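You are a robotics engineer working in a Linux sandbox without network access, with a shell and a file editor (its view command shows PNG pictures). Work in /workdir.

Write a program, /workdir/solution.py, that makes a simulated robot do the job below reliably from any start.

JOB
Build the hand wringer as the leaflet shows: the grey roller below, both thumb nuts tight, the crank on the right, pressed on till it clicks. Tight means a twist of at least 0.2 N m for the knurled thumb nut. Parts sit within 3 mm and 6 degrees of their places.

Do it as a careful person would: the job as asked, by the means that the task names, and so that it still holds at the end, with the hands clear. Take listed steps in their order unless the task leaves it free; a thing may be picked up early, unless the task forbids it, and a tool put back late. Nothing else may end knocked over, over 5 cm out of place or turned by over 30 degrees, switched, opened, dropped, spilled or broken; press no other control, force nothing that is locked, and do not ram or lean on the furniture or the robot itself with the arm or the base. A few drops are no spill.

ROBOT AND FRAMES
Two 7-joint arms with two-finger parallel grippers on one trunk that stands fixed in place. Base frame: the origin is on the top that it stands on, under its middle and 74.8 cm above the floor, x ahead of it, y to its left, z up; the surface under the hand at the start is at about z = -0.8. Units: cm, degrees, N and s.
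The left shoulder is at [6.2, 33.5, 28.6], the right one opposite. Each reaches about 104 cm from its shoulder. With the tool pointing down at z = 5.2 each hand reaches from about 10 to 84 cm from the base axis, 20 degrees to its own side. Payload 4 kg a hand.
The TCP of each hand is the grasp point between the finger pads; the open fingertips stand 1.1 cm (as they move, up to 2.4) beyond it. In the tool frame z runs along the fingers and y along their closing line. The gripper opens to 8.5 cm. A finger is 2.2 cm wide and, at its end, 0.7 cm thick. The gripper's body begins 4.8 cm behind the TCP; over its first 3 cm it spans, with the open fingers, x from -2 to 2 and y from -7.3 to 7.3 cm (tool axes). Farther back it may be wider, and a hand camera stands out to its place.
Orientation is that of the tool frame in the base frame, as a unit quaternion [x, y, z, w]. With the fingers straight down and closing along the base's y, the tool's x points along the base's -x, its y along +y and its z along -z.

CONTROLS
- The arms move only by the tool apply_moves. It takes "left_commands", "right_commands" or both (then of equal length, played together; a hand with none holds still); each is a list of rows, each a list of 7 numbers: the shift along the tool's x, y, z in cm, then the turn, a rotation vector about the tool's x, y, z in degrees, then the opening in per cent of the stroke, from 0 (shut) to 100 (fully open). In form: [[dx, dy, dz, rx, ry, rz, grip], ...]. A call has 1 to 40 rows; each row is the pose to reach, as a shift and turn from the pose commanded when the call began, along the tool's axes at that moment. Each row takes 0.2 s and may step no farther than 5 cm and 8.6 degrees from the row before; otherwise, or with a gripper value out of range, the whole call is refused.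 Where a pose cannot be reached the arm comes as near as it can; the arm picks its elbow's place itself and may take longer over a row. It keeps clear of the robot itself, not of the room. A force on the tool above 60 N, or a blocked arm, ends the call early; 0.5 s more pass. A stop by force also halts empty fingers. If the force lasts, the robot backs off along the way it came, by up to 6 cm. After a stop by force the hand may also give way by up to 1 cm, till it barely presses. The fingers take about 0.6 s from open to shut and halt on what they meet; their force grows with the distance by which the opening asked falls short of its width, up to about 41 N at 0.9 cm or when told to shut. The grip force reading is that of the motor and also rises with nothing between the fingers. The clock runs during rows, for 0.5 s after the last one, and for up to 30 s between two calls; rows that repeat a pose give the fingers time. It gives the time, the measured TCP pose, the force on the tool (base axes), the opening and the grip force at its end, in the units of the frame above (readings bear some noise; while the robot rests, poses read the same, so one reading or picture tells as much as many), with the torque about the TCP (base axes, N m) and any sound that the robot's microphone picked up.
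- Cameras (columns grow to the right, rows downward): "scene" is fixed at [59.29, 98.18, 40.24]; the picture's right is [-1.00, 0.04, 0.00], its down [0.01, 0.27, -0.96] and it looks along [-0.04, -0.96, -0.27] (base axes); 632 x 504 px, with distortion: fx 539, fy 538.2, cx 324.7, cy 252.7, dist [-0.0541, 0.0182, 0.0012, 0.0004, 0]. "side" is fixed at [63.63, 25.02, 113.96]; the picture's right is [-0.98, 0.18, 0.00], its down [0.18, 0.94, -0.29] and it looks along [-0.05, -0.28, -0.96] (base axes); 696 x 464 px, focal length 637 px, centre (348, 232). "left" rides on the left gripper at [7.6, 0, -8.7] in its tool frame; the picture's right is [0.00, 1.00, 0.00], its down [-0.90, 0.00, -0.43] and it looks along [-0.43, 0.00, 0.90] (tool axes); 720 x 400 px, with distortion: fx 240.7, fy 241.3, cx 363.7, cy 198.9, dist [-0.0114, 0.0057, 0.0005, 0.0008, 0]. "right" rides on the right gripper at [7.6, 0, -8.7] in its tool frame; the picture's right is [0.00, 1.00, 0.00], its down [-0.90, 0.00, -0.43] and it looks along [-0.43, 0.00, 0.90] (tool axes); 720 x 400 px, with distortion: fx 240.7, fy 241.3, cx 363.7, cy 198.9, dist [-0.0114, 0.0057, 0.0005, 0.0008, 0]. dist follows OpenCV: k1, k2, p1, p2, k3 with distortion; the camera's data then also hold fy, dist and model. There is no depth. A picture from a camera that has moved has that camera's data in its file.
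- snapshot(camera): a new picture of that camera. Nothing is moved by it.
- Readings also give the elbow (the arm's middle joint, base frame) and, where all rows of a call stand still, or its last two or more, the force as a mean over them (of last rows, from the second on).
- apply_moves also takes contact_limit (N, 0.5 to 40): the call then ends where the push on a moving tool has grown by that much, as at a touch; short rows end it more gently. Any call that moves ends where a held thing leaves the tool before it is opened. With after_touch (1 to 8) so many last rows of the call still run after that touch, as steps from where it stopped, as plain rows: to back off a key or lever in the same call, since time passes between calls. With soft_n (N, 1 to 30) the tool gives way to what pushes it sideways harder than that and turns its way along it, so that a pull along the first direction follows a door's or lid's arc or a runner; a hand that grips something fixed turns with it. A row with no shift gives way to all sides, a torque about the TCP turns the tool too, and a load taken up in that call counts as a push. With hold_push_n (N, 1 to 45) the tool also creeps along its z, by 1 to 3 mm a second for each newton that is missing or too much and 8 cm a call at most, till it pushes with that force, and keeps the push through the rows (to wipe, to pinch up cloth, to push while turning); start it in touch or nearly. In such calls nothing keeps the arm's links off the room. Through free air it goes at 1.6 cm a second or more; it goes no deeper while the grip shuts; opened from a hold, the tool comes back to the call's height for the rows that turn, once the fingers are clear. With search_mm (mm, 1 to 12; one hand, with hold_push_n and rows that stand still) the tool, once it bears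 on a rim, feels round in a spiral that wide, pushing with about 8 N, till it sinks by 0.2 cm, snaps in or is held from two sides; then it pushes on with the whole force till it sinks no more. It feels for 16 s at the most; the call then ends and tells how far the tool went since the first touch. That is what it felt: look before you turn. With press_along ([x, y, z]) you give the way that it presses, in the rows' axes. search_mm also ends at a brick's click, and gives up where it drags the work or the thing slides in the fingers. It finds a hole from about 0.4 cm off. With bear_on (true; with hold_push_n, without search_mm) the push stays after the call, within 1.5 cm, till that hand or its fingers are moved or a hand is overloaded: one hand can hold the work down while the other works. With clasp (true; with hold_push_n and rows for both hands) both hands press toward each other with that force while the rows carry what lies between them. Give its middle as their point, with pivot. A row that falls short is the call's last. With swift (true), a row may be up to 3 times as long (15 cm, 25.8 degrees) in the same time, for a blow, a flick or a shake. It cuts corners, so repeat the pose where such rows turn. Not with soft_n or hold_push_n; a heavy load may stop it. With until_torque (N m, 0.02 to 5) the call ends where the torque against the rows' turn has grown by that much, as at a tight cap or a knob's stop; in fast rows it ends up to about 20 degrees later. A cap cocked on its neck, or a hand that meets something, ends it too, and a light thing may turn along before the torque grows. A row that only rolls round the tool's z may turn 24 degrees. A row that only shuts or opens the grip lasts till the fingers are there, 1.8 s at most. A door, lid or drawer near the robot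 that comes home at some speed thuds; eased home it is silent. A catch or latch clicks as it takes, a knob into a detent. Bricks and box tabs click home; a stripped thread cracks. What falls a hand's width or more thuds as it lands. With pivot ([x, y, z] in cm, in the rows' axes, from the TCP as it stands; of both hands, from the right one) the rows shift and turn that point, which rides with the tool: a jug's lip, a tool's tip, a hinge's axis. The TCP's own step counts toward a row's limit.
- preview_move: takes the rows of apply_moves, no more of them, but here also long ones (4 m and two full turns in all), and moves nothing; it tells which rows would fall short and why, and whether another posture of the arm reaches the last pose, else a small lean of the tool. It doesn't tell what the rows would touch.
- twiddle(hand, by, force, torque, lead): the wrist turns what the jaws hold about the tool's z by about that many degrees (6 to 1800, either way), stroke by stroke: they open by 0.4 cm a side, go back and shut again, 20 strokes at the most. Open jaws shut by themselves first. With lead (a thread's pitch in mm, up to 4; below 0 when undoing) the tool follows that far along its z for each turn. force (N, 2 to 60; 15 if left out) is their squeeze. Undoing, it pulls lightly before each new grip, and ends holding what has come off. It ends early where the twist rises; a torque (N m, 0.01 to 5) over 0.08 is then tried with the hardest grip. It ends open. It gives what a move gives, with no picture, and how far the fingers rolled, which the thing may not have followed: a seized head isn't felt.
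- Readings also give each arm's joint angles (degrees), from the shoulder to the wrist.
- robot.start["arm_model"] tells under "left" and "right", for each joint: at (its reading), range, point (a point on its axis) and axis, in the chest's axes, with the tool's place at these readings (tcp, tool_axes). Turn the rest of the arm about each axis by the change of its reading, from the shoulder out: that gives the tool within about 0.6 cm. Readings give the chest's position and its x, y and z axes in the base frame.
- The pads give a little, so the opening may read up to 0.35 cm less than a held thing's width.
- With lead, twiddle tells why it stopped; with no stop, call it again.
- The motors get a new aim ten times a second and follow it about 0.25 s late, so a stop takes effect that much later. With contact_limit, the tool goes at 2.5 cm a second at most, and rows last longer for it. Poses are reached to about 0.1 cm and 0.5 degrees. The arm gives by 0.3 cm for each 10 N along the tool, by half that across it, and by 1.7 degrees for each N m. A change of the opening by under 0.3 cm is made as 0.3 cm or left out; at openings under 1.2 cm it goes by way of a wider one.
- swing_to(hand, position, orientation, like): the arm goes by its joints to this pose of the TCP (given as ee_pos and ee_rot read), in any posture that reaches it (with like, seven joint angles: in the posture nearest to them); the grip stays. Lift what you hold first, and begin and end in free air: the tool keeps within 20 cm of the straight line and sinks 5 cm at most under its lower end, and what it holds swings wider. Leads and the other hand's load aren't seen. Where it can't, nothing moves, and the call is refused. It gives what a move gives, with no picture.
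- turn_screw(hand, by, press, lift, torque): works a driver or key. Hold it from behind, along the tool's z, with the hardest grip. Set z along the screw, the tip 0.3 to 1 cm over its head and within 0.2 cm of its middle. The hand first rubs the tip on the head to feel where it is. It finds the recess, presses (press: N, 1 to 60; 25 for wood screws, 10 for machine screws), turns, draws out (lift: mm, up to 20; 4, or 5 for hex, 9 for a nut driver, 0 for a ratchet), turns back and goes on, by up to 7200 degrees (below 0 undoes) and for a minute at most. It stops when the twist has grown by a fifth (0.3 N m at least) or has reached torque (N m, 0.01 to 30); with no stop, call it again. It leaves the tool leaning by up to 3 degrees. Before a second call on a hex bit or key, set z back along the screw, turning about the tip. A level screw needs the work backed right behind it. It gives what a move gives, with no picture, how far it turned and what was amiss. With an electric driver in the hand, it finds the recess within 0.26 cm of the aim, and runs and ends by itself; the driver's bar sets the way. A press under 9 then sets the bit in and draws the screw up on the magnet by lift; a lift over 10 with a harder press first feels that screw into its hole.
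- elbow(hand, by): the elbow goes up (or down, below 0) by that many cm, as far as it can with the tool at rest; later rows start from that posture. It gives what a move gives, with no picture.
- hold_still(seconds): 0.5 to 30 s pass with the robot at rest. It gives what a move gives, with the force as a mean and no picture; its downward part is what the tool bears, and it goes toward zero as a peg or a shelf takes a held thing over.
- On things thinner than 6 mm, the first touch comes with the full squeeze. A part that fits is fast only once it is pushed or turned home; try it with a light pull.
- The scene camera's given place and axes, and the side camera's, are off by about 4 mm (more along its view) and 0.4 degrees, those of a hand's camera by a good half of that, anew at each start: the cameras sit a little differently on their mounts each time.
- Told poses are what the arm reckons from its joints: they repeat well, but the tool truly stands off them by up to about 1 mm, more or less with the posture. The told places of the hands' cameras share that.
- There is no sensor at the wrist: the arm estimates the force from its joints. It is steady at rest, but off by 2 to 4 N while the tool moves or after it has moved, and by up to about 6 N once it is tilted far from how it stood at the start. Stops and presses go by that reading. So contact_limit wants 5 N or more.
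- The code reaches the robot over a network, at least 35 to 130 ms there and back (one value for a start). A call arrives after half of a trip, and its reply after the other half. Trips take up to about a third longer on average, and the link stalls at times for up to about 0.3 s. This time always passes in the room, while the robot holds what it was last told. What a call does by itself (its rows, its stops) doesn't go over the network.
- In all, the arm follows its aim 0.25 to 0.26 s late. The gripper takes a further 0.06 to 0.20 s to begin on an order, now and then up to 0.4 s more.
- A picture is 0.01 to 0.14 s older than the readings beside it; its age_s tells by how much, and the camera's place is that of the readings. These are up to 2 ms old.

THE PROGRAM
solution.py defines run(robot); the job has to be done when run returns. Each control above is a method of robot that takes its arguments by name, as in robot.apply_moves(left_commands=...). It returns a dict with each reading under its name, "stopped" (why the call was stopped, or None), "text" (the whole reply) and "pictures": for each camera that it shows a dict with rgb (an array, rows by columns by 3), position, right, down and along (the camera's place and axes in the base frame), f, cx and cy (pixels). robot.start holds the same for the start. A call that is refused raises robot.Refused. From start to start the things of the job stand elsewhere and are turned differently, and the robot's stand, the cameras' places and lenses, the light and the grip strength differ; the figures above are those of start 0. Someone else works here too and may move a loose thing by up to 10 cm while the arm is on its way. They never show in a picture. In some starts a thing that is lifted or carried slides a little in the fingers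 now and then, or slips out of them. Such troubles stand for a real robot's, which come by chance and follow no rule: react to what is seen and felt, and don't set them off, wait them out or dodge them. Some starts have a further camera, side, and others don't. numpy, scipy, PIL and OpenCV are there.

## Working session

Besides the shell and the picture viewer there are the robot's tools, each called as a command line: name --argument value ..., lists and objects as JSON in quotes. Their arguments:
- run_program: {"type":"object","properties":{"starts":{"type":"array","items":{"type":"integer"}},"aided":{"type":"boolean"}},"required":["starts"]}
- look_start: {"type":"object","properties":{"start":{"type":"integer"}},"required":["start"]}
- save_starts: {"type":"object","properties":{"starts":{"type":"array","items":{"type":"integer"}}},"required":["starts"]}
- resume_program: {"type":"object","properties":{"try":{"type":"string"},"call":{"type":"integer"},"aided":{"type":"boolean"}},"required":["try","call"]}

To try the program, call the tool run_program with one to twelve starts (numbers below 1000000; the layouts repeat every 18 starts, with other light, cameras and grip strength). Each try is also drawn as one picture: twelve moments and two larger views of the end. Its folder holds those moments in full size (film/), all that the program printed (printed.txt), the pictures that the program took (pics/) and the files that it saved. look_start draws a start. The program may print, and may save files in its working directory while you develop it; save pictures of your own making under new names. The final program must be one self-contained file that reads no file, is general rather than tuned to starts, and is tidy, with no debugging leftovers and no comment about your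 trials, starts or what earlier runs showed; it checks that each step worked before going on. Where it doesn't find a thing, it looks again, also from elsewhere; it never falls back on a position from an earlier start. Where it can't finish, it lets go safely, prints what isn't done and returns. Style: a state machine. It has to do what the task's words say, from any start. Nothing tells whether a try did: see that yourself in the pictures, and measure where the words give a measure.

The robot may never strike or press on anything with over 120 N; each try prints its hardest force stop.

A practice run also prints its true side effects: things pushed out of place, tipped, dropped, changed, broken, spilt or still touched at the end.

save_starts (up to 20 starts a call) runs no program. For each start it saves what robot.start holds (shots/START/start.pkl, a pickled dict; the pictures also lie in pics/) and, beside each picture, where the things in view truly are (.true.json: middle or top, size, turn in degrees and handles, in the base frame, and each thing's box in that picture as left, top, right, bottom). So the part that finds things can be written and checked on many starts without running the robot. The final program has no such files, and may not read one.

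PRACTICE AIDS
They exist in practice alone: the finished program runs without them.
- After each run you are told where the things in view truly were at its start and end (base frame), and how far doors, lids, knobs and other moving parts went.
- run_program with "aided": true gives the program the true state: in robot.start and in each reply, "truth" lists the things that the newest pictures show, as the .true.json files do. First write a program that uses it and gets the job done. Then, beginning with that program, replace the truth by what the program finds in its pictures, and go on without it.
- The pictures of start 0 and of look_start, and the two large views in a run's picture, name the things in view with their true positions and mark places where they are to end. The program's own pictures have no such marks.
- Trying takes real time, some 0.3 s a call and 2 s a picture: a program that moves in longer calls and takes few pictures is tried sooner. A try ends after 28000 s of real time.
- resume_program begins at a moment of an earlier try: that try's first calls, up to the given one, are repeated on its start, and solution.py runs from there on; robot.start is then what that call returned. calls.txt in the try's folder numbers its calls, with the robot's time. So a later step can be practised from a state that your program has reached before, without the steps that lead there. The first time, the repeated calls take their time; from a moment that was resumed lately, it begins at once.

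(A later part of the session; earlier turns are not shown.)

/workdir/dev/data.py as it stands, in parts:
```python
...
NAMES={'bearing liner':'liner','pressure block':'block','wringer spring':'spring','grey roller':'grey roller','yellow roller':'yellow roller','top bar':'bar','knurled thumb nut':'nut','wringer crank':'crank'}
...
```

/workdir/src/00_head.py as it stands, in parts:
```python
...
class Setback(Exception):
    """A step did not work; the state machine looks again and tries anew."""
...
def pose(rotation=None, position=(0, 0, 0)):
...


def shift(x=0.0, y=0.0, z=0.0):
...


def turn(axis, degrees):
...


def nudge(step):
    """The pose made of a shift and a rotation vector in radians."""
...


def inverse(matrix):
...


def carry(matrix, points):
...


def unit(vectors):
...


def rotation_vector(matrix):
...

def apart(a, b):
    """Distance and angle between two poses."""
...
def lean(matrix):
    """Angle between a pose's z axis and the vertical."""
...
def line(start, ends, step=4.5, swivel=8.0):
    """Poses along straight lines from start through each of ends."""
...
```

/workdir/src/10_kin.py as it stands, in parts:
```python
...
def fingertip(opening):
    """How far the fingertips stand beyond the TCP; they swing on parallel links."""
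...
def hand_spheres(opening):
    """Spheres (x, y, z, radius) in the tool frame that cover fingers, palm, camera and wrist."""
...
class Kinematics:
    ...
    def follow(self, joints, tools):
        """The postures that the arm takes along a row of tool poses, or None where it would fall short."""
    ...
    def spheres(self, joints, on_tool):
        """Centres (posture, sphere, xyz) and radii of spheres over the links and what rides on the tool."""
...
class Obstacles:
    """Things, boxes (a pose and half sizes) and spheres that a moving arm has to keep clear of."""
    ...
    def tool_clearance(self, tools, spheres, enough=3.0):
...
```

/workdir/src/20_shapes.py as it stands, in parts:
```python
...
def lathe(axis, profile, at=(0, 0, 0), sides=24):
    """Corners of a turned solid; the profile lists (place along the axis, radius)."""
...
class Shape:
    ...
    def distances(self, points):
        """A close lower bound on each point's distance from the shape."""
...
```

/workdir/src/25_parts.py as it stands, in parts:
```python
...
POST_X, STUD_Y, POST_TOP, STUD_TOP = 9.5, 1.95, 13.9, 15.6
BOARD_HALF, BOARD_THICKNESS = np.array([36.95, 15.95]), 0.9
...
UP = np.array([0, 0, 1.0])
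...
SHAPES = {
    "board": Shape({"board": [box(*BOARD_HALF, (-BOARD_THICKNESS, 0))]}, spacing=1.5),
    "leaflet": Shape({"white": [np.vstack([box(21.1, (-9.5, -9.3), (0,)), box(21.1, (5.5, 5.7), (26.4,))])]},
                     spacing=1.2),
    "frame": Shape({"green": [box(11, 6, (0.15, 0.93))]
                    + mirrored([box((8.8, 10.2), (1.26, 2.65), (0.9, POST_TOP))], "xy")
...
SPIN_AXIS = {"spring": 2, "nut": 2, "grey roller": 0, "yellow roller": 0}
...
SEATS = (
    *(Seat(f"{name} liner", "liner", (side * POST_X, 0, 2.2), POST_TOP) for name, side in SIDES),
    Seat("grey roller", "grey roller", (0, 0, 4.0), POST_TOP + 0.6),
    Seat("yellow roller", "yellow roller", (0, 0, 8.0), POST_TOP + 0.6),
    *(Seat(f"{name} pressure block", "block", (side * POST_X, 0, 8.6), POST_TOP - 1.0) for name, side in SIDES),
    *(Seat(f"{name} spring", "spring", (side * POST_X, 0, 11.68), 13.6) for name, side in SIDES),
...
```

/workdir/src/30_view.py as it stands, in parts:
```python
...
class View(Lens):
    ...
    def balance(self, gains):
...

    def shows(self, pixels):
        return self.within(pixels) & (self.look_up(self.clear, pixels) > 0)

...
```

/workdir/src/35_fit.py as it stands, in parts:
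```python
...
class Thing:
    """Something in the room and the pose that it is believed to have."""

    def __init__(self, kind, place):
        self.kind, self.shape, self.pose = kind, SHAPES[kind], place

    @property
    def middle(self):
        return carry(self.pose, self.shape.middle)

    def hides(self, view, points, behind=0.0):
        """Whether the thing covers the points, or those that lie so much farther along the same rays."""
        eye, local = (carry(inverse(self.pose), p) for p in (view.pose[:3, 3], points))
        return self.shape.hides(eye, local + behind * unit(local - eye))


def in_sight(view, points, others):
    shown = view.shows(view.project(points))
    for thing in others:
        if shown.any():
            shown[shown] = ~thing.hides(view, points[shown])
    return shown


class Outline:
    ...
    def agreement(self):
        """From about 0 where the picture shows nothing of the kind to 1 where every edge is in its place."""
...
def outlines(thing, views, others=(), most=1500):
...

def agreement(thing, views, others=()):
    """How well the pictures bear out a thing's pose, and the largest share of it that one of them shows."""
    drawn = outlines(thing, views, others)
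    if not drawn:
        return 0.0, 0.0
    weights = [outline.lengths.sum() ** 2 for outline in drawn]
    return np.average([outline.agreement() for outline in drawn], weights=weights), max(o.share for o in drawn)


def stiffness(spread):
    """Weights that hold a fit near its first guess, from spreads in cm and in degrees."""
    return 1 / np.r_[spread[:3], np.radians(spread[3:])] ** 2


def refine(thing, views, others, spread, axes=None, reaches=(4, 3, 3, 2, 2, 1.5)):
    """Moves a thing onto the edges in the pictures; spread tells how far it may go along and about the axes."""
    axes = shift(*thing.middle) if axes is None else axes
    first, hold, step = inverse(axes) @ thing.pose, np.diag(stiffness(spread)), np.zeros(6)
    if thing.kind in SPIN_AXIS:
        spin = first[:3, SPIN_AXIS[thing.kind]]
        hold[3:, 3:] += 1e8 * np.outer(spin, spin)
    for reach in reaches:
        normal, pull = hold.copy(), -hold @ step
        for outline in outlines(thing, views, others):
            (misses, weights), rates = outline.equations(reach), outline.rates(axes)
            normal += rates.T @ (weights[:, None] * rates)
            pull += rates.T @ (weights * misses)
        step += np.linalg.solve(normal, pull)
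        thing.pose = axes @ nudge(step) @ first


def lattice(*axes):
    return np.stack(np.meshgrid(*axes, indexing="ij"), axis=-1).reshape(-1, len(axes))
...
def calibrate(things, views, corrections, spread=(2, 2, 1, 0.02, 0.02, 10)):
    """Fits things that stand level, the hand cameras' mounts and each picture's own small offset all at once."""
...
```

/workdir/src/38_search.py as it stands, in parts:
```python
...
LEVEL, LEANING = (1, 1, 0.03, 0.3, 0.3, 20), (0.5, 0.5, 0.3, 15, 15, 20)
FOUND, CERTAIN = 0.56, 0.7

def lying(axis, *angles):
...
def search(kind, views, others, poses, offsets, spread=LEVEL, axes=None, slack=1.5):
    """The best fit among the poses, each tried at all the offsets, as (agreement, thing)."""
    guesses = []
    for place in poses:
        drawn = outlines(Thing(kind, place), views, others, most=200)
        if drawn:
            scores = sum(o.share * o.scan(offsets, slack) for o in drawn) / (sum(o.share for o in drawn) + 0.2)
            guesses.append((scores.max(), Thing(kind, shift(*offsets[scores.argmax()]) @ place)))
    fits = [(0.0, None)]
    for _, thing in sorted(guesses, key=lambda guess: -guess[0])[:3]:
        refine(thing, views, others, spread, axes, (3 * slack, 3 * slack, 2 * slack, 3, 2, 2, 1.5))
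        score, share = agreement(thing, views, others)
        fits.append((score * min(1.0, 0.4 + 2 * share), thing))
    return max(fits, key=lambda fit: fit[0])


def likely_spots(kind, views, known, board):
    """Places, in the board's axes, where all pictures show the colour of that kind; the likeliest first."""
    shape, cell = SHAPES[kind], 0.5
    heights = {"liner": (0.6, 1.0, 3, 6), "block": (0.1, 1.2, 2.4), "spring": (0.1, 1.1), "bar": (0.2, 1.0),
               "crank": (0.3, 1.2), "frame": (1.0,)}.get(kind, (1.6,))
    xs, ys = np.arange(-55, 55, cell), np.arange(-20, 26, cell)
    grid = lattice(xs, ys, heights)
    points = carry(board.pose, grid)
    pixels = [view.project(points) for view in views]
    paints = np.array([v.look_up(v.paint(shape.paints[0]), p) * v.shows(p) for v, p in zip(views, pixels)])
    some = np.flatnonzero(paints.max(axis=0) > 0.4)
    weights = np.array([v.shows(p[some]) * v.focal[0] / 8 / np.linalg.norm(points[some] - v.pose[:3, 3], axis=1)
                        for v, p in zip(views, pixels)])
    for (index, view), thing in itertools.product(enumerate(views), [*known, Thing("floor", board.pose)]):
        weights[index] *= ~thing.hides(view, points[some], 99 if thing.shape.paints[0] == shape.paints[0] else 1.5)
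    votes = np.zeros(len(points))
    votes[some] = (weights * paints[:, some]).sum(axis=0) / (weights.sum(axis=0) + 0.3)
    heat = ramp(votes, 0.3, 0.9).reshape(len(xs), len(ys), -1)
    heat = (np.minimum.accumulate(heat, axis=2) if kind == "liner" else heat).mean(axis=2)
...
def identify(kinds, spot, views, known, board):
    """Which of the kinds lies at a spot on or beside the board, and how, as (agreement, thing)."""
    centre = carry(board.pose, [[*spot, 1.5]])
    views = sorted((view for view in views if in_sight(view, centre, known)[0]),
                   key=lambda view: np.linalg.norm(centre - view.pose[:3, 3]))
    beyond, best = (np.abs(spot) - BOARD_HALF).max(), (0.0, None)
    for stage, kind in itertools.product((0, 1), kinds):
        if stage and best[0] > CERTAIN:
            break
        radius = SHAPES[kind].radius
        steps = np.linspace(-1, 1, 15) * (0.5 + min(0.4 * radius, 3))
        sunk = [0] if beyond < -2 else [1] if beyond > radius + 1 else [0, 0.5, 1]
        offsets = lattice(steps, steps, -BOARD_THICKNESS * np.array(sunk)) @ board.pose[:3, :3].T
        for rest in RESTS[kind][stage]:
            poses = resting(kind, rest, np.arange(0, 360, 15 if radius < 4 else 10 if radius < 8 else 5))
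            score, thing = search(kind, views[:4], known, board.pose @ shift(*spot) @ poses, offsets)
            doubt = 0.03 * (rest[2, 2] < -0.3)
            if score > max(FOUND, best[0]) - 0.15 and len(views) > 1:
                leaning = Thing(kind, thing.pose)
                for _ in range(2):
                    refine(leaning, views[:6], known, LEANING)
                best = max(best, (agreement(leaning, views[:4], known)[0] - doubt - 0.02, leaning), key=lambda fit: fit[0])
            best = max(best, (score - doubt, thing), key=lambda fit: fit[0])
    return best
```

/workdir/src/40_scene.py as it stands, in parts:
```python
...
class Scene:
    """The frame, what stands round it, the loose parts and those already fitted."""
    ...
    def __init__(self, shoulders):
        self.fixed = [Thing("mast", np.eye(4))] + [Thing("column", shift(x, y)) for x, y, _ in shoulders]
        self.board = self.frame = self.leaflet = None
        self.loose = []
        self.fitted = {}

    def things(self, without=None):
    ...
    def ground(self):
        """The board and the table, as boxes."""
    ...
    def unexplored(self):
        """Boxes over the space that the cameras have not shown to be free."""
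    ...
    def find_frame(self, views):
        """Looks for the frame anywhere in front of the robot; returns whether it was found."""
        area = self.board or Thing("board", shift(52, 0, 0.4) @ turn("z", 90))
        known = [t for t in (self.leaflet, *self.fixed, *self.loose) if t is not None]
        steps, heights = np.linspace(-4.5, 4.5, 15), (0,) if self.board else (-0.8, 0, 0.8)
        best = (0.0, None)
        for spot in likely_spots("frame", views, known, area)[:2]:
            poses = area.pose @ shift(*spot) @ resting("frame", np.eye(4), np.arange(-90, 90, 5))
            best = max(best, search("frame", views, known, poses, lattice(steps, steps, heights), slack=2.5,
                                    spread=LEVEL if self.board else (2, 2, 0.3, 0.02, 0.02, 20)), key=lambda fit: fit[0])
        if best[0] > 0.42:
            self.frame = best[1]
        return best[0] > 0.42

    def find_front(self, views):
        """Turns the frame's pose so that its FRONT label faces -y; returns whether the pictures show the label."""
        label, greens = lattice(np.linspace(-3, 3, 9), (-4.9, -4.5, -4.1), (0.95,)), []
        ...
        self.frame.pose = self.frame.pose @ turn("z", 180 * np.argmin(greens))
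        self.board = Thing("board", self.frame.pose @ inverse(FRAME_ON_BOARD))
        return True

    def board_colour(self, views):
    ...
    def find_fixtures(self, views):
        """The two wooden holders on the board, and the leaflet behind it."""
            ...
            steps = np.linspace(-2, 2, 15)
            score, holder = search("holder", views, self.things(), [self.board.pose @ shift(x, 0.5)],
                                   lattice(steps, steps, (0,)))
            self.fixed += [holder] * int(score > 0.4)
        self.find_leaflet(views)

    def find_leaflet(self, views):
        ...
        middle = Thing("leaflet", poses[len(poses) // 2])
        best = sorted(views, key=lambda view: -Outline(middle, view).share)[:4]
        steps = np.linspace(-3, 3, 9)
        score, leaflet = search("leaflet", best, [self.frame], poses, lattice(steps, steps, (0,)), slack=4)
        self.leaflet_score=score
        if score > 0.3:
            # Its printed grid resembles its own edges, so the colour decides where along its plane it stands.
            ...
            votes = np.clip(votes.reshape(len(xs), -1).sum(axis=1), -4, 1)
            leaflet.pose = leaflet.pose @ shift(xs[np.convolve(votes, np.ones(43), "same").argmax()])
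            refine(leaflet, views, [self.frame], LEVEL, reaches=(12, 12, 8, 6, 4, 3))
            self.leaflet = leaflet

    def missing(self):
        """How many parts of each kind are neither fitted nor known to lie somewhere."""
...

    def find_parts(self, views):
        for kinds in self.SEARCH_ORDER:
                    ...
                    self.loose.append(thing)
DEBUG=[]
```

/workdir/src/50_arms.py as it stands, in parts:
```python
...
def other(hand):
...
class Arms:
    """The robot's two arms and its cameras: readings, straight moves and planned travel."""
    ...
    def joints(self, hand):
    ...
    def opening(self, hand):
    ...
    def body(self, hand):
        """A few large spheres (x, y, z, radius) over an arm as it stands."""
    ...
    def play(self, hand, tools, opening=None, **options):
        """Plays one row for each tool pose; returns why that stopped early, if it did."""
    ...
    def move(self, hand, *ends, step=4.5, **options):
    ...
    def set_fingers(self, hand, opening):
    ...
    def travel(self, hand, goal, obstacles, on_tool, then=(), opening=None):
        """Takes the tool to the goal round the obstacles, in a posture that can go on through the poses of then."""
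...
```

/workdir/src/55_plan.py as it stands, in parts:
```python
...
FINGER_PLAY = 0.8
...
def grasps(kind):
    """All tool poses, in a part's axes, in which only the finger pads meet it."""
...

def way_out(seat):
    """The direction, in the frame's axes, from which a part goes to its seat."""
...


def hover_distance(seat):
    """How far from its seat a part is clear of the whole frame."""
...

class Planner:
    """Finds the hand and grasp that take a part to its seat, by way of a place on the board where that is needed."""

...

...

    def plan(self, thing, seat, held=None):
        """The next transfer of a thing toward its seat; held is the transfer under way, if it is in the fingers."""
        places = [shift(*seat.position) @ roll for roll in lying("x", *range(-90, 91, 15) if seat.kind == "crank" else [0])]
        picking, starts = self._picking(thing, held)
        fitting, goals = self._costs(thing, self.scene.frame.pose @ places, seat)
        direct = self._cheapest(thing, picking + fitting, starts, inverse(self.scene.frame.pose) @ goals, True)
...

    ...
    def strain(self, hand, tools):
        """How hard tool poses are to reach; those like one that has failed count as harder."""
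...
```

```bash
cd /workdir && python3 - <<'E'
p='src/40_scene.py';s=open(p).read()
s=s.replace("        self.leaflet_score=score\n","").replace("DEBUG=[]","")
a=s.index('    def find_parts')
s=s[:a]+'''    def find_parts(self, views, centre=None, radius=np.inf):
        """Looks for the missing parts, everywhere or round a point."""
        centre = np.zeros(2) if centre is None else carry(inverse(self.board.pose), centre)[:2]
        for kinds in self.SEARCH_ORDER:
            wanted, found, sure = Counter({kind: self.missing()[kind] for kind in kinds}), [], []
            for spot in likely_spots(kinds[0], views, self.things(), self.board, centre, radius) if +wanted else ():
                thing = identify(list(+wanted), spot, views, self.things() + sure, self.board)
                if thing.score > SURE:
                    sure.append(thing)
                    wanted[thing.kind] -= 1
                elif thing.score > LIKELY and not any(thing.overlaps(phantom) for phantom in self.phantoms):
                    found.append(thing)
            for thing in sorted(sure + found, key=lambda thing: -thing.score):
                if self.missing()[thing.kind] and not any(thing.overlaps(known) for known in self.things()):
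                    self.loose.append(thing)

    def follow_frame(self, views, others=()):
        """Fits the frame anew where it stood; returns whether the pictures still show it there."""
        level = inverse(self.board.pose) @ self.frame.pose
        level = self.board.pose @ shift(*level[:2, 3]) @ turn("z", np.degrees(np.arctan2(level[1, 0], level[0, 0])))
        others, steps = [*self.things(self.frame), *others], np.linspace(-1.5, 1.5, 15)
        frame = fit("frame", level, views, others, (0.3, 0.3, 0.08, 0.1, 0.1, 2))
        if frame.score < SURE:
            frame = best(frame, search("frame", views, others, level @ lying("z", -6, -4, -2, 0, 2, 4, 6),
                                       lattice(steps, steps, (0,))))
        if frame.score > FRAME_FOUND:
            self.frame = frame
        return frame.score > FRAME_FOUND

    def find_at_seat(self, seat, views):
        """The best fit of a part in its seat or somewhere on the way to it."""
        aside = np.linspace(-0.3, 0.3, 5)
        offsets = lattice(aside, aside, np.arange(-0.2, hover_distance(seat) - 1, 0.15))
        offsets = np.roll(offsets, seat.kind == "crank", axis=1) @ self.frame.pose[:3, :3].T
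        return search(seat.kind, views, self.things(), self.frame.pose @ seated_poses(seat), offsets, (0.2,) * 3 + (4,) * 3)

    def misfit(self, seat, place):
        """How far a pose is out of a seat along the way in, how far it is beside that way, and how far askew."""
        local = inverse(self.frame.pose) @ place
        offset = local[:3, 3] - seat.position
        axes = [SPIN_AXIS.get(seat.kind, 0)] if seat.kind in (*SPIN_AXIS, "crank") else [0, 2]
        askew = np.degrees(np.arccos(min(1.0, *np.abs(local[axes, axes]))))
        return offset @ way_out(seat), np.linalg.norm(np.cross(offset, way_out(seat))), askew
'''
s=s.replace("        self.loose = []\n","        self.loose, self.phantoms = [], []\n")
s=s.replace('''        best = (0.0, None)
        for spot in likely_spots("frame", views, known, area)[:2]:''','''        frame = Thing("frame", area.pose)
        for spot in likely_spots("frame", views, known, area)[:2]:''')
s=s.replace('''            best = max(best, search("frame", views, known, poses, lattice(steps, steps, heights), slack=2.5,
                                    spread=LEVEL if self.board else (2, 2, 0.3, 0.02, 0.02, 20)), key=lambda fit: fit[0])
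        if best[0] > 0.42:
            self.frame = best[1]
        return best[0] > 0.42''','''            frame = best(frame, search("frame", views, known, poses, lattice(steps, steps, heights), slack=2.5,
                                       spread=LEVEL if self.board else (2, 2, 0.3, 0.02, 0.02, 20)))
        if frame.score > FRAME_FOUND:
            self.frame = frame
        return frame.score > FRAME_FOUND and self._find_front(views)''')
s=s.replace("def find_front","def _find_front").replace('''        self.board = Thing("board", self.frame''','''        self.board = self.board or Thing("board", self.frame''')
s=s.replace('''            score, holder = search("holder", views, self.things(), [self.board.pose @ shift(x, 0.5)],
                                   lattice(steps, steps, (0,)))
            self.fixed += [holder] * int(score > 0.4)''','''            holder = search("holder", views, self.things(), [self.board.pose @ shift(x, 0.5)], lattice(steps, steps, (0,)))
            if holder.score > 0.4:
                self.fixed.append(holder)''')
s=s.replace("best = sorted(views","facing = sorted(views").replace('score, leaflet = search("leaflet", best,','leaflet = search("leaflet", facing,').replace("if score > 0.3:","if leaflet.score > 0.3:")
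open(p,'w').write(s)

p='src/35_fit.py';s=open(p).read()
s=s.replace('''    """Something in the room and the pose that it is believed to have."""

    def __init__(self, kind, place):
        self.kind, self.shape, self.pose = kind, SHAPES[kind], place
''','''    """Something in the room, the pose that it is believed to have, and how well pictures have borne that out."""

    def __init__(self, kind, place):
        self.kind, self.shape, self.pose, self.score = kind, SHAPES[kind], place, 0.0
''')
s=s.replace('''        return self.shape.hides(eye, local + behind * unit(local - eye))

''','''        return self.shape.hides(eye, local + behind * unit(local - eye))

    def overlaps(self, other):
        return (other.shape.distances(carry(inverse(other.pose) @ self.pose, self.shape.inner)) < 0.1).mean() > 0.15


def best(*things):
    return max(things, key=lambda thing: thing.score)

''')
a=s.index('def agreement(thing');b=s.index('def stiffness')
s=s[:a]+'''def agreement(thing, views, others=()):
    """How well the pictures bear out a thing's pose; it counts for less where none of them shows much of it."""
    drawn = outlines(thing, views, others)
    if not drawn:
        return 0.0
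    mean = np.average([o.agreement() for o in drawn], weights=[o.lengths.sum() ** 2 for o in drawn])
    return mean * min(1.0, 0.4 + 2 * max(o.share for o in drawn))


'''+s[b:]
s=s.replace('''def refine(thing, views, others, spread, axes=None, reaches=(4, 3, 3, 2, 2, 1.5)):
    """Moves a thing onto the edges in the pictures; spread tells how far it may go along and about the axes."""
''','''def fit(kind, guess, views, others, spread, axes=None, reaches=(4, 3, 3, 2, 2, 1.5)):
    """A thing moved from a guessed pose onto the pictures' edges, by about the spread along and about the axes."""
    thing = Thing(kind, guess)
''').replace('''        thing.pose = axes @ nudge(step) @ first
''','''        thing.pose = axes @ nudge(step) @ first
    thing.score = agreement(thing, views, others)
    return thing
''').replace("if thing.kind in SPIN_AXIS:\n        spin = first[:3, SPIN_AXIS[thing.kind]]","if kind in SPIN_AXIS:\n        spin = first[:3, SPIN_AXIS[kind]]")
open(p,'w').write(s)
s=open('src/40_scene.py').read()
s=s.replace('''            leaflet.pose = leaflet.pose @ shift(xs[np.convolve(votes, np.ones(43), "same").argmax()])
            refine(leaflet, views, [self.frame], LEVEL, reaches=(12, 12, 8, 6, 4, 3))
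            self.leaflet = leaflet
''','''            place = leaflet.pose @ shift(xs[np.convolve(votes, np.ones(43), "same").argmax()])
            self.leaflet = fit("leaflet", place, views, [self.frame], LEVEL, reaches=(12, 12, 8, 6, 4, 3))
''')
open('src/40_scene.py','w').write(s)

p='src/38_search.py';s=open(p).read()
s=s.replace("FOUND, CERTAIN = 0.56, 0.7","FRAME_FOUND, LIKELY, FOUND, SURE = 0.42, 0.48, 0.54, 0.65")
s=s.replace(', each tried at all the offsets, as (agreement, thing)."""',', each tried at all the offsets."""')
s=s.replace("guesses.append((scores.max(), Thing(kind, shift(*offsets[scores.argmax()]) @ place)))","guesses.append((scores.max(), shift(*offsets[scores.argmax()]) @ place))")
a=s.index('    fits = [(0.0, None)]');b=s.index('def likely_spots')
s=s[:a]+'''    reaches = (3 * slack, 3 * slack, 2 * slack, 3, 2, 2, 1.5)
    return best(Thing(kind, poses[0]), *(fit(kind, guess, views, others, spread, axes, reaches)
                                         for _, guess in sorted(guesses, key=lambda guess: -guess[0])[:3]))


'''+s[b:]
s=s.replace("def likely_spots(kind, views, known, board):","def likely_spots(kind, views, known, board, near=(0, 0), radius=np.inf):")
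s=s.replace("some = np.flatnonzero(paints.max(axis=0) > 0.4)","some = np.flatnonzero((paints.max(axis=0) > 0.4) & (np.linalg.norm(grid[:, :2] - near, axis=1) < radius))")
s=s.replace('and how, as (agreement, thing)."""','and how."""').replace("beyond, best = (np.abs(spot) - BOARD_HALF).max(), (0.0, None)",'beyond, found = (np.abs(spot) - BOARD_HALF).max(), Thing("board", board.pose)')
s=s.replace("if stage and best[0] > CERTAIN:","if stage and found.score > SURE + 0.05:")
a=s.index('            score, thing = search(kind, views[:4]')
s=s[:a]+'''            thing = search(kind, views[:4], known, board.pose @ shift(*spot) @ poses, offsets)
            if thing.score > max(FOUND, found.score) - 0.14 and len(views) > 1:
                leaning = fit(kind, fit(kind, thing.pose, views[:6], known, LEANING).pose, views[:4], known, LEANING)
                leaning.score -= 0.02
                thing = best(thing, leaning)
            thing.score -= 0.03 * (rest[2, 2] < -0.3)
            found = best(found, thing)
    return found
'''
open(p,'w').write(s)

p='src/55_plan.py';s=open(p).read()
a=s.index('def way_out');b=s.index('class Planner')
moved=s[a:b];s=s[:a]+s[b:]
s=s.replace('''        places = [shift(*seat.position) @ roll for roll in lying("x", *range(-90, 91, 15) if seat.kind == "crank" else [0])]
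''','').replace("self.scene.frame.pose @ places, seat)","self.scene.frame.pose @ seated_poses(seat), seat)")
open(p,'w').write(s)
open('src/25_parts.py','a').write('''

def seated_poses(seat):
    """A part's poses in its seat; the crank goes on with its arm pointing any way."""
    return [shift(*seat.position) @ turn("x", angle) for angle in range(0, 360 if seat.kind == "crank" else 1, 15)]


'''+moved.rstrip()+'\n')
E
cat > src/58_scout.py <<'E'


# ---------------------------------------------------------------- getting about and looking round

class Scout:
    """Takes one arm at a time through the scene, with the other out of the way, and picks places to look from."""

    RESTS = {"left": shift(30, 42, 38) @ turn("z", 110) @ DOWN, "right": shift(30, -42, 38) @ turn("z", -110) @ DOWN}

    def __init__(self, scene, arms, planner):
        self.scene, self.arms, self.planner = scene, arms, planner
        self.samples = {hand: arms.view(hand, arms.robot.start["pictures"][hand]) for hand in HANDS}

    def obstacles(self, hand, unknown_parts=False):
        boxes = self.scene.ground() + self.scene.unexplored() + [(self.scene.board.pose, (52, 25, 8.5))] * unknown_parts
        return Obstacles(self.scene.things(), boxes, self.arms.body(other(hand)))

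    def go(self, hand, goal, opening=None, load=np.zeros((0, 4)), then=(), unknown_parts=False):
        """Travels to a tool pose; one that cannot be reached is avoided from then on."""
        on_tool = np.vstack([hand_spheres(width) for width in (self.arms.opening(hand), opening) if width is not None])
        try:
            self.arms.travel(hand, goal, self.obstacles(hand, unknown_parts), np.vstack([on_tool, load]), then, opening)
        except Setback:
            self.planner.failures.append((hand, goal))
            raise

    def rest(self, hand):
        if apart(self.arms.tool(hand), self.RESTS[hand])[0] > 2:
            yaws = np.array(lying("z", 0, -40, 40, -80, 80))
            costs = self.planner.strain(hand, self.RESTS[hand] @ yaws)
            self.go(hand, self.RESTS[hand] @ yaws[costs.round().argmin()])

    def survey(self):
        """Pictures of the whole board and the table round it."""
        board = self.scene.board.pose
        points = carry(board, lattice(np.arange(-50, 45, 4), np.arange(-20, 24, 4), (1,)))
        tools = [board @ shift(x, y, z) @ turn("z", yaw) @ DOWN @ turn("y", tilt) for x, y, z, yaw, tilt
                 in lattice(np.arange(-40, 41, 10), (-14, -4, 6), (19, 26), np.arange(0, 360, 45), (0, 18))]
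        wanted = np.ones(len(points))
        return [view for hand in HANDS for view in self._look_over(hand, np.array(tools), points, wanted, 4, 32)]

    def inspect(self, centre, radius):
        """Close pictures of what lies round a point, from several sides."""
        ring = lathe("z", [(0, radius), (0, radius / 2), (2, 0)], centre, sides=8)
        tools = np.array([shift(*centre) @ turn("z", yaw) @ DOWN @ turn("y", tilt) @ shift(-3, 0, -back) for yaw, tilt, back
                          in lattice(np.arange(0, 360, 20), (-30, -10, 10, 30, 50), (8 + radius / 2, 12 + radius / 2))])
        hand = max(HANDS, key=lambda hand: (self.planner.strain(hand, tools) < 2).mean()
                   + 0.25 * (apart(self.arms.tool(hand), self.RESTS[hand])[0] > 2))
        return self._look_over(hand, tools, ring, np.ones(len(ring)), 2 if radius < 6 else 4, 22)

    def _look_over(self, hand, tools, points, wanted, count, near):
        """Takes each picture from where it shows the most of the points that are still wanted."""
        self.rest(other(hand))
        sample, views = self.samples[hand], []
        costs = self.planner.strain(hand, tools) + self.arms.random.uniform(0, 0.5, len(tools))
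        usable = costs < 3
        usable[usable] = self.obstacles(hand, near > 25).tool_clearance(tools[usable], hand_spheres(FULL_OPENING)) > 2
        tools, costs = tools[usable], costs[usable]
        postures = self.arms.kinematics[hand].postures(tools)[0][:, 0]
        eyes = np.array([sample.moved_to(tool).pose[:3, 3] for tool in tools])

        def shown(index, things=()):
            sharpness = np.minimum(1, (near / np.linalg.norm(points - eyes[index], axis=1)) ** 2)
            return in_sight(sample.moved_to(tools[index]), points, things) * sharpness

        gains = np.array([shown(index) for index in range(len(tools))])
        for _ in range(min(count + 3, len(tools))):
            effort = 0.02 * costs + np.abs(postures - self.arms.joints(hand)).max(axis=1) / 2500
            leading = np.argsort(effort - gains @ wanted / wanted.sum())[:25]
            gains[leading] = [shown(index, self.scene.things()) for index in leading]
            index = leading[(effort - gains @ wanted / wanted.sum())[leading].argmin()]
            costs[np.linalg.norm(eyes - eyes[index], axis=1) < 12] += 10
            try:
                self.go(hand, tools[index], FULL_OPENING, unknown_parts=near > 25)
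            except Setback as setback:
                print(f"looking from elsewhere: {setback}")
                continue
            wanted *= 1 - 0.6 * gains[index]
            views.append(self.arms.view(hand))
            if len(views) == count:
                break
        if not views:
            raise Setback(f"the {hand} arm found no place to look from")
        return views
E
cat > src/60_builder.py <<'E'


# ---------------------------------------------------------------- the state machine

class Builder:
    """Each state is a method that does one step, checks it and returns the next state."""

    PATIENCE = 12
    TOUCH = 8.0

    def __init__(self, robot):
        self.arms = Arms(robot)
        self.scene = Scene([self.arms.kinematics[hand].shoulder for hand in HANDS])
        self.planner = Planner(self.scene, self.arms)
        self.scout = Scout(self.scene, self.arms, self.planner)
        self.first_views = [self.arms.view(camera, robot.start["pictures"][camera]) for camera in (*HANDS, "scene")]
        self.seat, self.transfer, self.in_hand, self.sought = SEATS[0], None, None, None
        self.setbacks = self.jams = self.surveys = 0

    def run(self):
        state = self.find_frame
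        while state:
            try:
                state = state()
            except Setback as setback:
                print(f"{self.seat.name}: {setback}")
                self.setbacks += 1
                state = self.recover if self.setbacks < self.PATIENCE else self.give_up

    # ---- finding things

    def find_frame(self):
        if self.scene.find_frame(self.first_views):
            return self.first_survey
        self.setbacks += 3
        return self.look_elsewhere if self.setbacks < self.PATIENCE else self.give_up

    def look_elsewhere(self):
        self.first_views = []
        for hand, side in zip(HANDS, (1, -1)):
            x, y, yaw = self.arms.random.uniform((38, 18, -70), (55, 30, 70))
            obstacles = Obstacles(self.scene.fixed, [(np.eye(4), (200, 200, 27))], self.arms.body(other(hand)))
            self.arms.travel(hand, shift(x, side * y, 34) @ turn("z", yaw) @ DOWN, obstacles, hand_spheres(FULL_OPENING))
        self.first_views = [self.arms.view(camera) for camera in (*HANDS, "scene")]
        return self.find_frame

    def first_survey(self):
        """Looks over the board, and tunes the cameras' colours and mounts to what is known of it."""
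        views = self.scout.survey()
        every = views + self.first_views
        for camera in (*HANDS, "scene"):
            self.arms.gains[camera] = 128 / self.scene.board_colour([view for view in every if view.camera == camera])
        for view in every:
            view.balance(self.arms.gains[view.camera])
        calibrate([self.scene.frame, self.scene.board], [v for v in every if v.camera in HANDS], self.arms.corrections)
        self.scene.find_fixtures(every)
        self.scene.find_parts(views)
        self.surveys += 1
        return self.choose

    def survey(self):
        views = self.scout.survey()
        if not (self.scene.follow_frame(views) or self.scene.find_frame(views)):
            raise Setback("the frame is not to be seen")
        self.scene.loose = []
        self.scene.find_parts(views)
        self.surveys += 1
        if not any(thing.kind == self.seat.kind for thing in self.scene.loose):
            raise Setback("it is not to be seen")
        return self.choose

    def inspect(self):
        """Looks closely where a part was last believed to be: first at that place, then round it."""
        thing, scene = self.sought, self.scene
        x, y, z = carry(inverse(scene.frame.pose), thing.middle)
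        if abs(x) < 16 and abs(y) < 6 and z > 2.5 and thing.kind == self.seat.kind:
            if self._found_at_seat(self.scout.inspect(carry(scene.frame.pose, (self.seat.position[0], 0, 11)), 5)):
                self.sought = None
                return self.choose
        centre, views = carry(scene.frame.pose, (x, y, 1.5)), []
        for radius in (5, 14):
            views += self.scout.inspect(centre, radius)
            known = list(scene.loose)
            scene.find_parts(views, centre, radius + thing.shape.radius)
            for found in [found for found in scene.loose if found not in known]:
                if found.score < FOUND:
                    scene.loose.remove(found)
                found.score = max(found.score, SURE)
            if any(found.kind == thing.kind and found not in known for found in scene.loose):
                break
        else:
            scene.phantoms.append(thing)
        self.sought = None
        return self.choose

    def _found_at_seat(self, views):
        self.scene.follow_frame(views)
        thing = self.scene.find_at_seat(self.seat, views)
        if thing.score < FOUND:
            return False
        thing.score = SURE
        self.scene.loose.append(thing)
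        return True

    def choose(self):
        """Takes the leaflet's next step, once every part has been seen well enough."""
        scene = self.scene
        if len(scene.fitted) == len(SEATS):
            return self.finish
        self.seat = next(seat for seat in SEATS if seat not in scene.fitted)
        doubtful = [thing for thing in scene.loose if thing.score < SURE]
        if doubtful:
            return self._lose(doubtful[0])
        parts = [thing for thing in scene.loose if thing.kind == self.seat.kind]
        if not parts or (scene.missing() and self.surveys < 2):
            return self.survey
        parts = [thing for thing in parts if self._on_its_way(thing.pose)] or parts
        self.transfer = self.planner.plan_any(parts, self.seat)
        if np.isinf(self.transfer.cost):
            self._lose(self.transfer.thing)
            raise Setback("no hand can take it as it lies")
        return self.approach

    def _lose(self, thing):
        self.scene.loose = [known for known in self.scene.loose if known is not thing]
        self.sought, self.in_hand = thing, None
        return self.inspect

    def _on_its_way(self, place):
        out, aside, askew = self.scene.misfit(self.seat, place)
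        return out < entry_distance(self.seat) - 0.1 and aside < 0.3 and askew < 8

    # ---- picking up

    def approach(self):
        """Goes to stand off the part and looks whether, and just where, it still lies."""
        _, hand, thing, grasp, start, _, _ = self.transfer
        tool = start @ grasp.tool
        self.scout.rest(other(hand))
        self.scout.go(hand, tool @ shift(z=-Planner.STAND_OFF), self._widest_opening(tool), then=[tool, shift(z=3) @ tool])
        steps = np.linspace(-1, 1, 15)
        seen = search(thing.kind, [self.arms.view(hand)], self.scene.things(thing), [start], lattice(steps, steps, (0,)),
                      (0.5, 0.5, 0.05, 1, 1, 10), slack=2)
        if seen.score < LIKELY:
            return self._lose(thing)
        thing.pose = seen.pose
        return self.grip

    def _widest_opening(self, tool):
        around = Obstacles(self.scene.things(self.transfer.thing), self.scene.ground())
        openings = self.transfer.grasp.pinch.width + np.arange(2.0, FINGER_PLAY - 0.1, -0.3)
        gaps = [around.tool_clearance([tool, tool @ shift(z=-2)], hand_spheres(opening), 0.4).min() for opening in openings]
        return openings[np.argmax(gaps)]

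    def grip(self):
        _, hand, thing, grasp, _, _, fitting = self.transfer
        tool = thing.pose @ grasp.tool
        way_in = line(self.arms.tool(hand), [tool @ shift(z=-4.5), tool @ shift(z=-1)])
        self.arms.play(hand, way_in + line(way_in[-1], [tool], 0.25), contact_limit=self.TOUCH)
        x, y, z = (inverse(self.arms.tool(hand)) @ tool)[:3, 3]
        if np.linalg.norm([x, y, z]) < 0.35:
            self.arms.set_fingers(hand, 0)
        self._lose(thing)
        if not self._holding():
            self.planner.failures.append((hand, tool))
            raise Setback("the fingers did not close on it as expected")
        self.in_hand, self.sought, self.jams = shift(x, 0, z) @ inverse(grasp.tool), None, 0
        return self.insert if fitting and self._on_its_way(thing.pose) else self.lift

    def _holding(self):
        hand, pinch = self.transfer.hand, self.transfer.grasp.pinch
        return self.arms.asked[hand] == 0 and abs(self.arms.opening(hand) - pinch.width) < (0.35 if pinch.fitting else 0.6)

    def _held(self):
        """The held part where it is now."""
        if not self._holding():
            raise Setback("it slipped out of the fingers")
        self.transfer.thing.pose = self.arms.tool(self.transfer.hand) @ self.in_hand
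        return self.transfer.thing

    def lift(self):
        hand, part = self.transfer.hand, self._held()
        x, y, z = carry(inverse(self.scene.frame.pose) @ part.pose, part.shape.corners).T
        in_frame = ((np.abs(x) < 11.5) & (np.abs(y) < 3)).any()
        self._shift_hand(hand, UP * max((STUD_TOP + 1.5 if in_frame else 6) - z.min(), 1))
        return self.carry_over

    def _shift_hand(self, hand, offset, **options):
        """Moves straight by the offset, or by as much of it as the arm reaches."""
        tool = self.arms.tool(hand)
        for share in (1, 0.75, 0.5, 0.25):
            tools = line(tool, [shift(*(min(share, 0.2) * offset)) @ tool, shift(*(share * offset)) @ tool], 2.0)
            if self.arms.kinematics[hand].follow(self.arms.joints(hand), tools) is not None:
                break
        return self.arms.play(hand, tools, **options)

    # ---- putting in place

    def _tool_at(self, out):
        """The tool pose that holds the part so far out of its goal."""
        if not self.transfer.fitting:
            return shift(z=out) @ self.transfer.goal @ inverse(self.in_hand)
        return self.scene.frame.pose @ shift(*(out * way_out(self.seat))) @ self.transfer.goal @ inverse(self.in_hand)

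    def _measure(self):
        """Fits the held part and the frame in one picture, so that the camera's own errors cancel."""
        hand, part, pinch = self.transfer.hand, self._held(), self.transfer.grasp.pinch
        views, others = [self.arms.view(hand)], self.scene.things()
        axes = self.arms.tool(hand) @ shift(z=fingertip(pinch.width) - pinch.overlap)
        spread, steps = (0.08, 0.03, 0.06, 0.5, 1.5, 0.5), np.linspace(-1.2, 1.2, 25)
        seen = fit(part.kind, part.pose, views, others, spread, axes)
        slid = search(part.kind, views, others, axes @ lying("y", *range(-24, 25, 4)) @ inverse(axes) @ part.pose,
                      lattice(steps, (0,), steps) @ axes[:3, :3].T, (0.3, 0.03, 0.3, 0.5, 5, 0.5), axes)
        seen = slid if slid.score > seen.score + 0.03 else seen
        self.in_hand = inverse(self.arms.tool(hand)) @ seen.pose
        if self.transfer.fitting and not self.scene.follow_frame(views, [seen]):
            raise Setback("the frame is not where it stood")

    def carry_over(self):
        hand, fitting = self.transfer.hand, self.transfer.fitting
        self.scout.go(hand, self._tool_at(hover_distance(self.seat) if fitting else 3),
                      load=self._held().shape.spheres(self.in_hand), then=[self._tool_at(0)])
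        self._measure()
        return self.align if fitting else self.set_down

    def set_down(self):
        hand = self.transfer.hand
        way_down = line(self.arms.tool(hand), [self._tool_at(2), self._tool_at(0.5)])
        self.arms.play(hand, way_down + line(way_down[-1], [self._tool_at(-0.08)], 0.12), contact_limit=5)
        part = self._held()
        self._let_go(hand)
        steps = np.linspace(-0.6, 0.6, 9)
        seen = search(part.kind, [self.arms.view(hand)], self.scene.things(), [self.transfer.goal], lattice(steps, steps, (0,)))
        if seen.score < FOUND:
            return self._lose(part)
        seen.score = SURE
        self.scene.loose.append(seen)
        return self.choose

    def _let_go(self, hand):
        self.in_hand = None
        self.arms.set_fingers(hand, self.arms.opening(hand) + FINGER_PLAY)
        self._shift_hand(hand, -Planner.STAND_OFF * self.arms.tool(hand)[:3, 2])

    def align(self):
        hand, entry = self.transfer.hand, entry_distance(self.seat)
        if self.arms.move(hand, self._tool_at(hover_distance(self.seat) - 1), self._tool_at(entry + 0.5),
                          contact_limit=self.TOUCH):
            raise Setback("it touched something over its seat")
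        self._measure()
        return self.insert

    def insert(self):
        hand, entry = self.transfer.hand, entry_distance(self.seat)
        out = self.scene.misfit(self.seat, self._held().pose)[0]
        outs = np.r_[np.arange(entry + 0.4, entry - 0.6, -0.2), np.arange(entry - 0.6, 0.6, -0.5)]
        outs = np.r_[out, outs[(outs < out) & (outs > 0.5)], np.arange(min(out, 0.4), -0.45, -0.1)]
        self.arms.play(hand, [self._tool_at(out) for out in outs], contact_limit=self.TOUCH + 4 * self.jams)
        self._measure()
        out, aside, askew = self.scene.misfit(self.seat, self._held().pose)
        if out < 0.2 and aside < 0.25 and askew < 5:
            return self.release
        self.jams += 1
        if self.jams > 3:
            raise Setback(f"it jams {out:.1f} cm short of its seat")
        self._shift_hand(hand, 0.6 * UP)
        self._measure()
        return self.insert

    def release(self):
        hand = self.transfer.hand
        self._let_go(hand)
        seen = self.scene.find_at_seat(self.seat, [self.arms.view(hand)])
        self.scene.fitted[self.seat] = self.transfer.goal
        self.setbacks = 0
        return self.choose

    # ---- trouble and the end

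    def recover(self):
        return self.give_up

    def give_up(self):
        print("not done:", ", ".join(seat.name for seat in SEATS if seat not in self.scene.fitted))

    def finish(self):
        for hand in HANDS:
            self.scout.rest(hand)


def run(robot):
    Builder(robot).run()
E
python3 - <<'E'
p='/workdir/src/30_view.py';s=open(p).read()
s=s.replace('''    def shows(self''','''    def moved_to(self, tool):
        """The same hand camera with its tool elsewhere, to tell what it would see from there."""
        moved = copy.copy(self)
        moved.pose = tool @ inverse(self.tool) @ self.pose
        return moved

    def shows(self''');open(p,'w').write(s)
open('/workdir/src/25_parts.py','a').write('''

def entry_distance(seat):
    return seat.entry - seat.position @ way_out(seat)
''')
p='/workdir/src/55_plan.py';s=open(p).read()
s=s.replace('''    def plan(self, thing''','''    def plan_any(self, things, seat):
        return min((self.plan(thing, seat) for thing in things), key=lambda transfer: transfer.cost)

    def plan(self, thing''');open(p,'w').write(s)
E
cat > dev/wrap.py <<'E'
"""dev wrapper: logs states, fits, calls; saves overlays and resumable state"""
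import sys,os,pickle,time,traceback,json,glob
sys.path.insert(0,'/workdir/dev')
import core
from core import *
from data import draw,NAMES
CFG=json.load(open('/workdir/dev/cfg.json'))
class Proxy:
    def __init__(s,r,n=0): s._r=r;s.start=r.start;s.Refused=r.Refused;s.n=n;s.truth=r.start.get('truth');s.t=0
    def __getattr__(s,name):
        f=getattr(s._r,name)
        def g(**k):
            s.n+=1;r=f(**k);s.truth=r.get('truth') or s.truth;s.t=r.get('time',s.t)
            if name!='snapshot':
                h=k.get('hand') or ('left' if 'left_commands' in k else 'right');t=r['text']
                extra=[l for l in t.split('\n') if not l.startswith(('left','right','chest','time'))]
                if r['stopped'] or name!='apply_moves' or len(k)>1 or extra or CFG.get('all'):
                    print(f"      #{s.n} {name} {h} {({a:b for a,b in k.items() if 'comm' not in a and a not in('hand','position','orientation','like')})} F{r[h+'_force']} M{r[h+'_torque']} o{r[h+'_opening']} p{r[h+'_ee_pos']}",' | '.join(extra)[:400])
                if name=='swing_to': print('      like',np.round(k['like']),'got',r[h+'_joint angles'])
            return r
        return g
def tr(P,thing):
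    n={v:k for k,v in NAMES.items()};n['frame']='wringer frame'
    c=[t for t in (P.truth or []) if t['name']==n.get(thing.kind)]
    if not c: return ''
    t=min(c,key=lambda t:np.linalg.norm(thing.middle-t['centre']))
    return f" err{thing.middle-t['centre']} tilt{lean(thing.pose):.0f}/{t['tilt']} yaw{(np.degrees(np.arctan2(thing.pose[1,0],thing.pose[0,0]))-t['yaw']+45)%90-45:.1f}"
def run(robot):
    P=Proxy(robot);depth=[0];os.makedirs('ov',exist_ok=True);pend={}
    def spy(name):
        f=getattr(core,name)
        def g(*a,**k):
            depth[0]+=1
            try: t=f(*a,**k)
            finally: depth[0]-=1
            if depth[0]==0 and t.kind not in('holder','leaflet','board') and (name!='identify' or t.score>.45):
                views=a[1] if name=='search' else a[2];d=''
                if name=='fit':
                    ax=a[5] if len(a)>5 else shift(*t.middle);D=inverse(ax)@t.pose@inverse(a[1])@ax;d=f' d{D[:3,3]}{np.degrees(rotation_vector(D)).round(1)}'
                print(f'    {name} {t.kind} {t.score:.2f}{d}{tr(P,t)}'+(f' at{t.middle.round(1)} lean{lean(t.pose):.0f}' if name=='identify' else ''))
                if len(views)==1: pend.setdefault(P.n,[views[0],[]])[1].append((t.kind,t.pose,t.score,name))
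            return t
        setattr(core,name,g)
    for n in('fit','search','identify'): spy(n)
    if 'arm_model' not in robot.start or robot.start['time']>0:
        d=pickle.load(open(CFG['resume'],'rb'));now=robot.start;P.start=d['start'];B=Builder(P);P.n=d['n']
        B.arms.reading=d['reading'];B.arms.asked,B.arms.corrections,B.arms.gains=d['arms'];B.scene.__dict__.update(d['scene']);B.__dict__.update(d['b']);state=getattr(B,d['state'])
        if B.transfer: B.transfer=B.transfer._replace(grasp=min(grasps(B.transfer.thing.kind),key=lambda g:np.abs(g.tool-B.transfer.grasp.tool).sum()))
    else: B=Builder(P);state=B.find_frame
    def flush():
        for n,(v,ts) in pend.items():
            w=copy.copy(v);w.image=None;w._paints={};w._edges={};w.raw=cv2.imencode('.png',v.raw)[1];w.clear=cv2.imencode('.png',v.clear)[1]
            pickle.dump((w,B.arms.gains[v.camera],ts,[(t.kind,t.pose) for t in B.scene.things()],P.truth),open(f'ov/{n:03d}.pkl','wb'))
        pend.clear()
    if CFG.get('exp'):
        import importlib;importlib.import_module(CFG['exp']).go(B,P);flush();return
    def logged(f):
        def g():
            nm=f.__name__
            if nm=='approach':
                T=B.transfer;print(f'== {B.seat.name}: {T.hand} cost {T.cost:.1f} fitting {T.fitting} lean {180-lean(T.start@T.grasp.tool):.0f}>{180-lean(T.goal@T.grasp.tool):.0f} w{T.grasp.pinch.width}')
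            print(f'  [{P.n}] {nm} t={P.t:.0f} cpu={time.process_time():.0f}',np.array(B.scene.misfit(B.seat,B.arms.tool(B.transfer.hand)@B.in_hand)) if B.in_hand is not None and B.transfer.fitting and nm not in('lift','carry_over') else '',flush=True)
            st={k:v for k,v in P.start.items()}
            if nm in CFG['save']:
                pickle.dump(dict(start=st,n=P.n,reading={k:v for k,v in B.arms.reading.items() if k!='pictures'},arms=(B.arms.asked,B.arms.corrections,B.arms.gains),scene=B.scene.__dict__,b={k:v for k,v in B.__dict__.items() if k not in('arms','scene','planner','scout','first_views') and not callable(v)},state=nm),open(f'st{P.n:03d}_{nm}.pkl','wb'))
            if nm=='choose' and len(B.scene.fitted)>=CFG.get('stop',99): return None
            try: nxt=f()
            finally: flush()
            return nxt
        g.__name__=f.__name__
        return g
    for nm in [n for n in vars(Builder) if not n.startswith('_') and callable(getattr(B,n)) and n!='run']: setattr(B,nm,logged(getattr(B,nm)))
    B.find_frame=getattr(B,state.__name__)
    try: B.run()
    except Exception: traceback.print_exc(file=sys.stdout)
E
echo '{"save":["choose"],"stop":9}' > dev/cfg.json
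cat > solution.py <<'E'
import sys; sys.path.insert(0,'/workdir/dev')
from wrap import run
E
cp solution.py dev/devsol.py; python3 -c "
import sys;sys.path.insert(0,'dev');import wrap"; df -h /workdir | tail -1
```

```text
/dev/vda        252G  2.2G   79G   3% /
```

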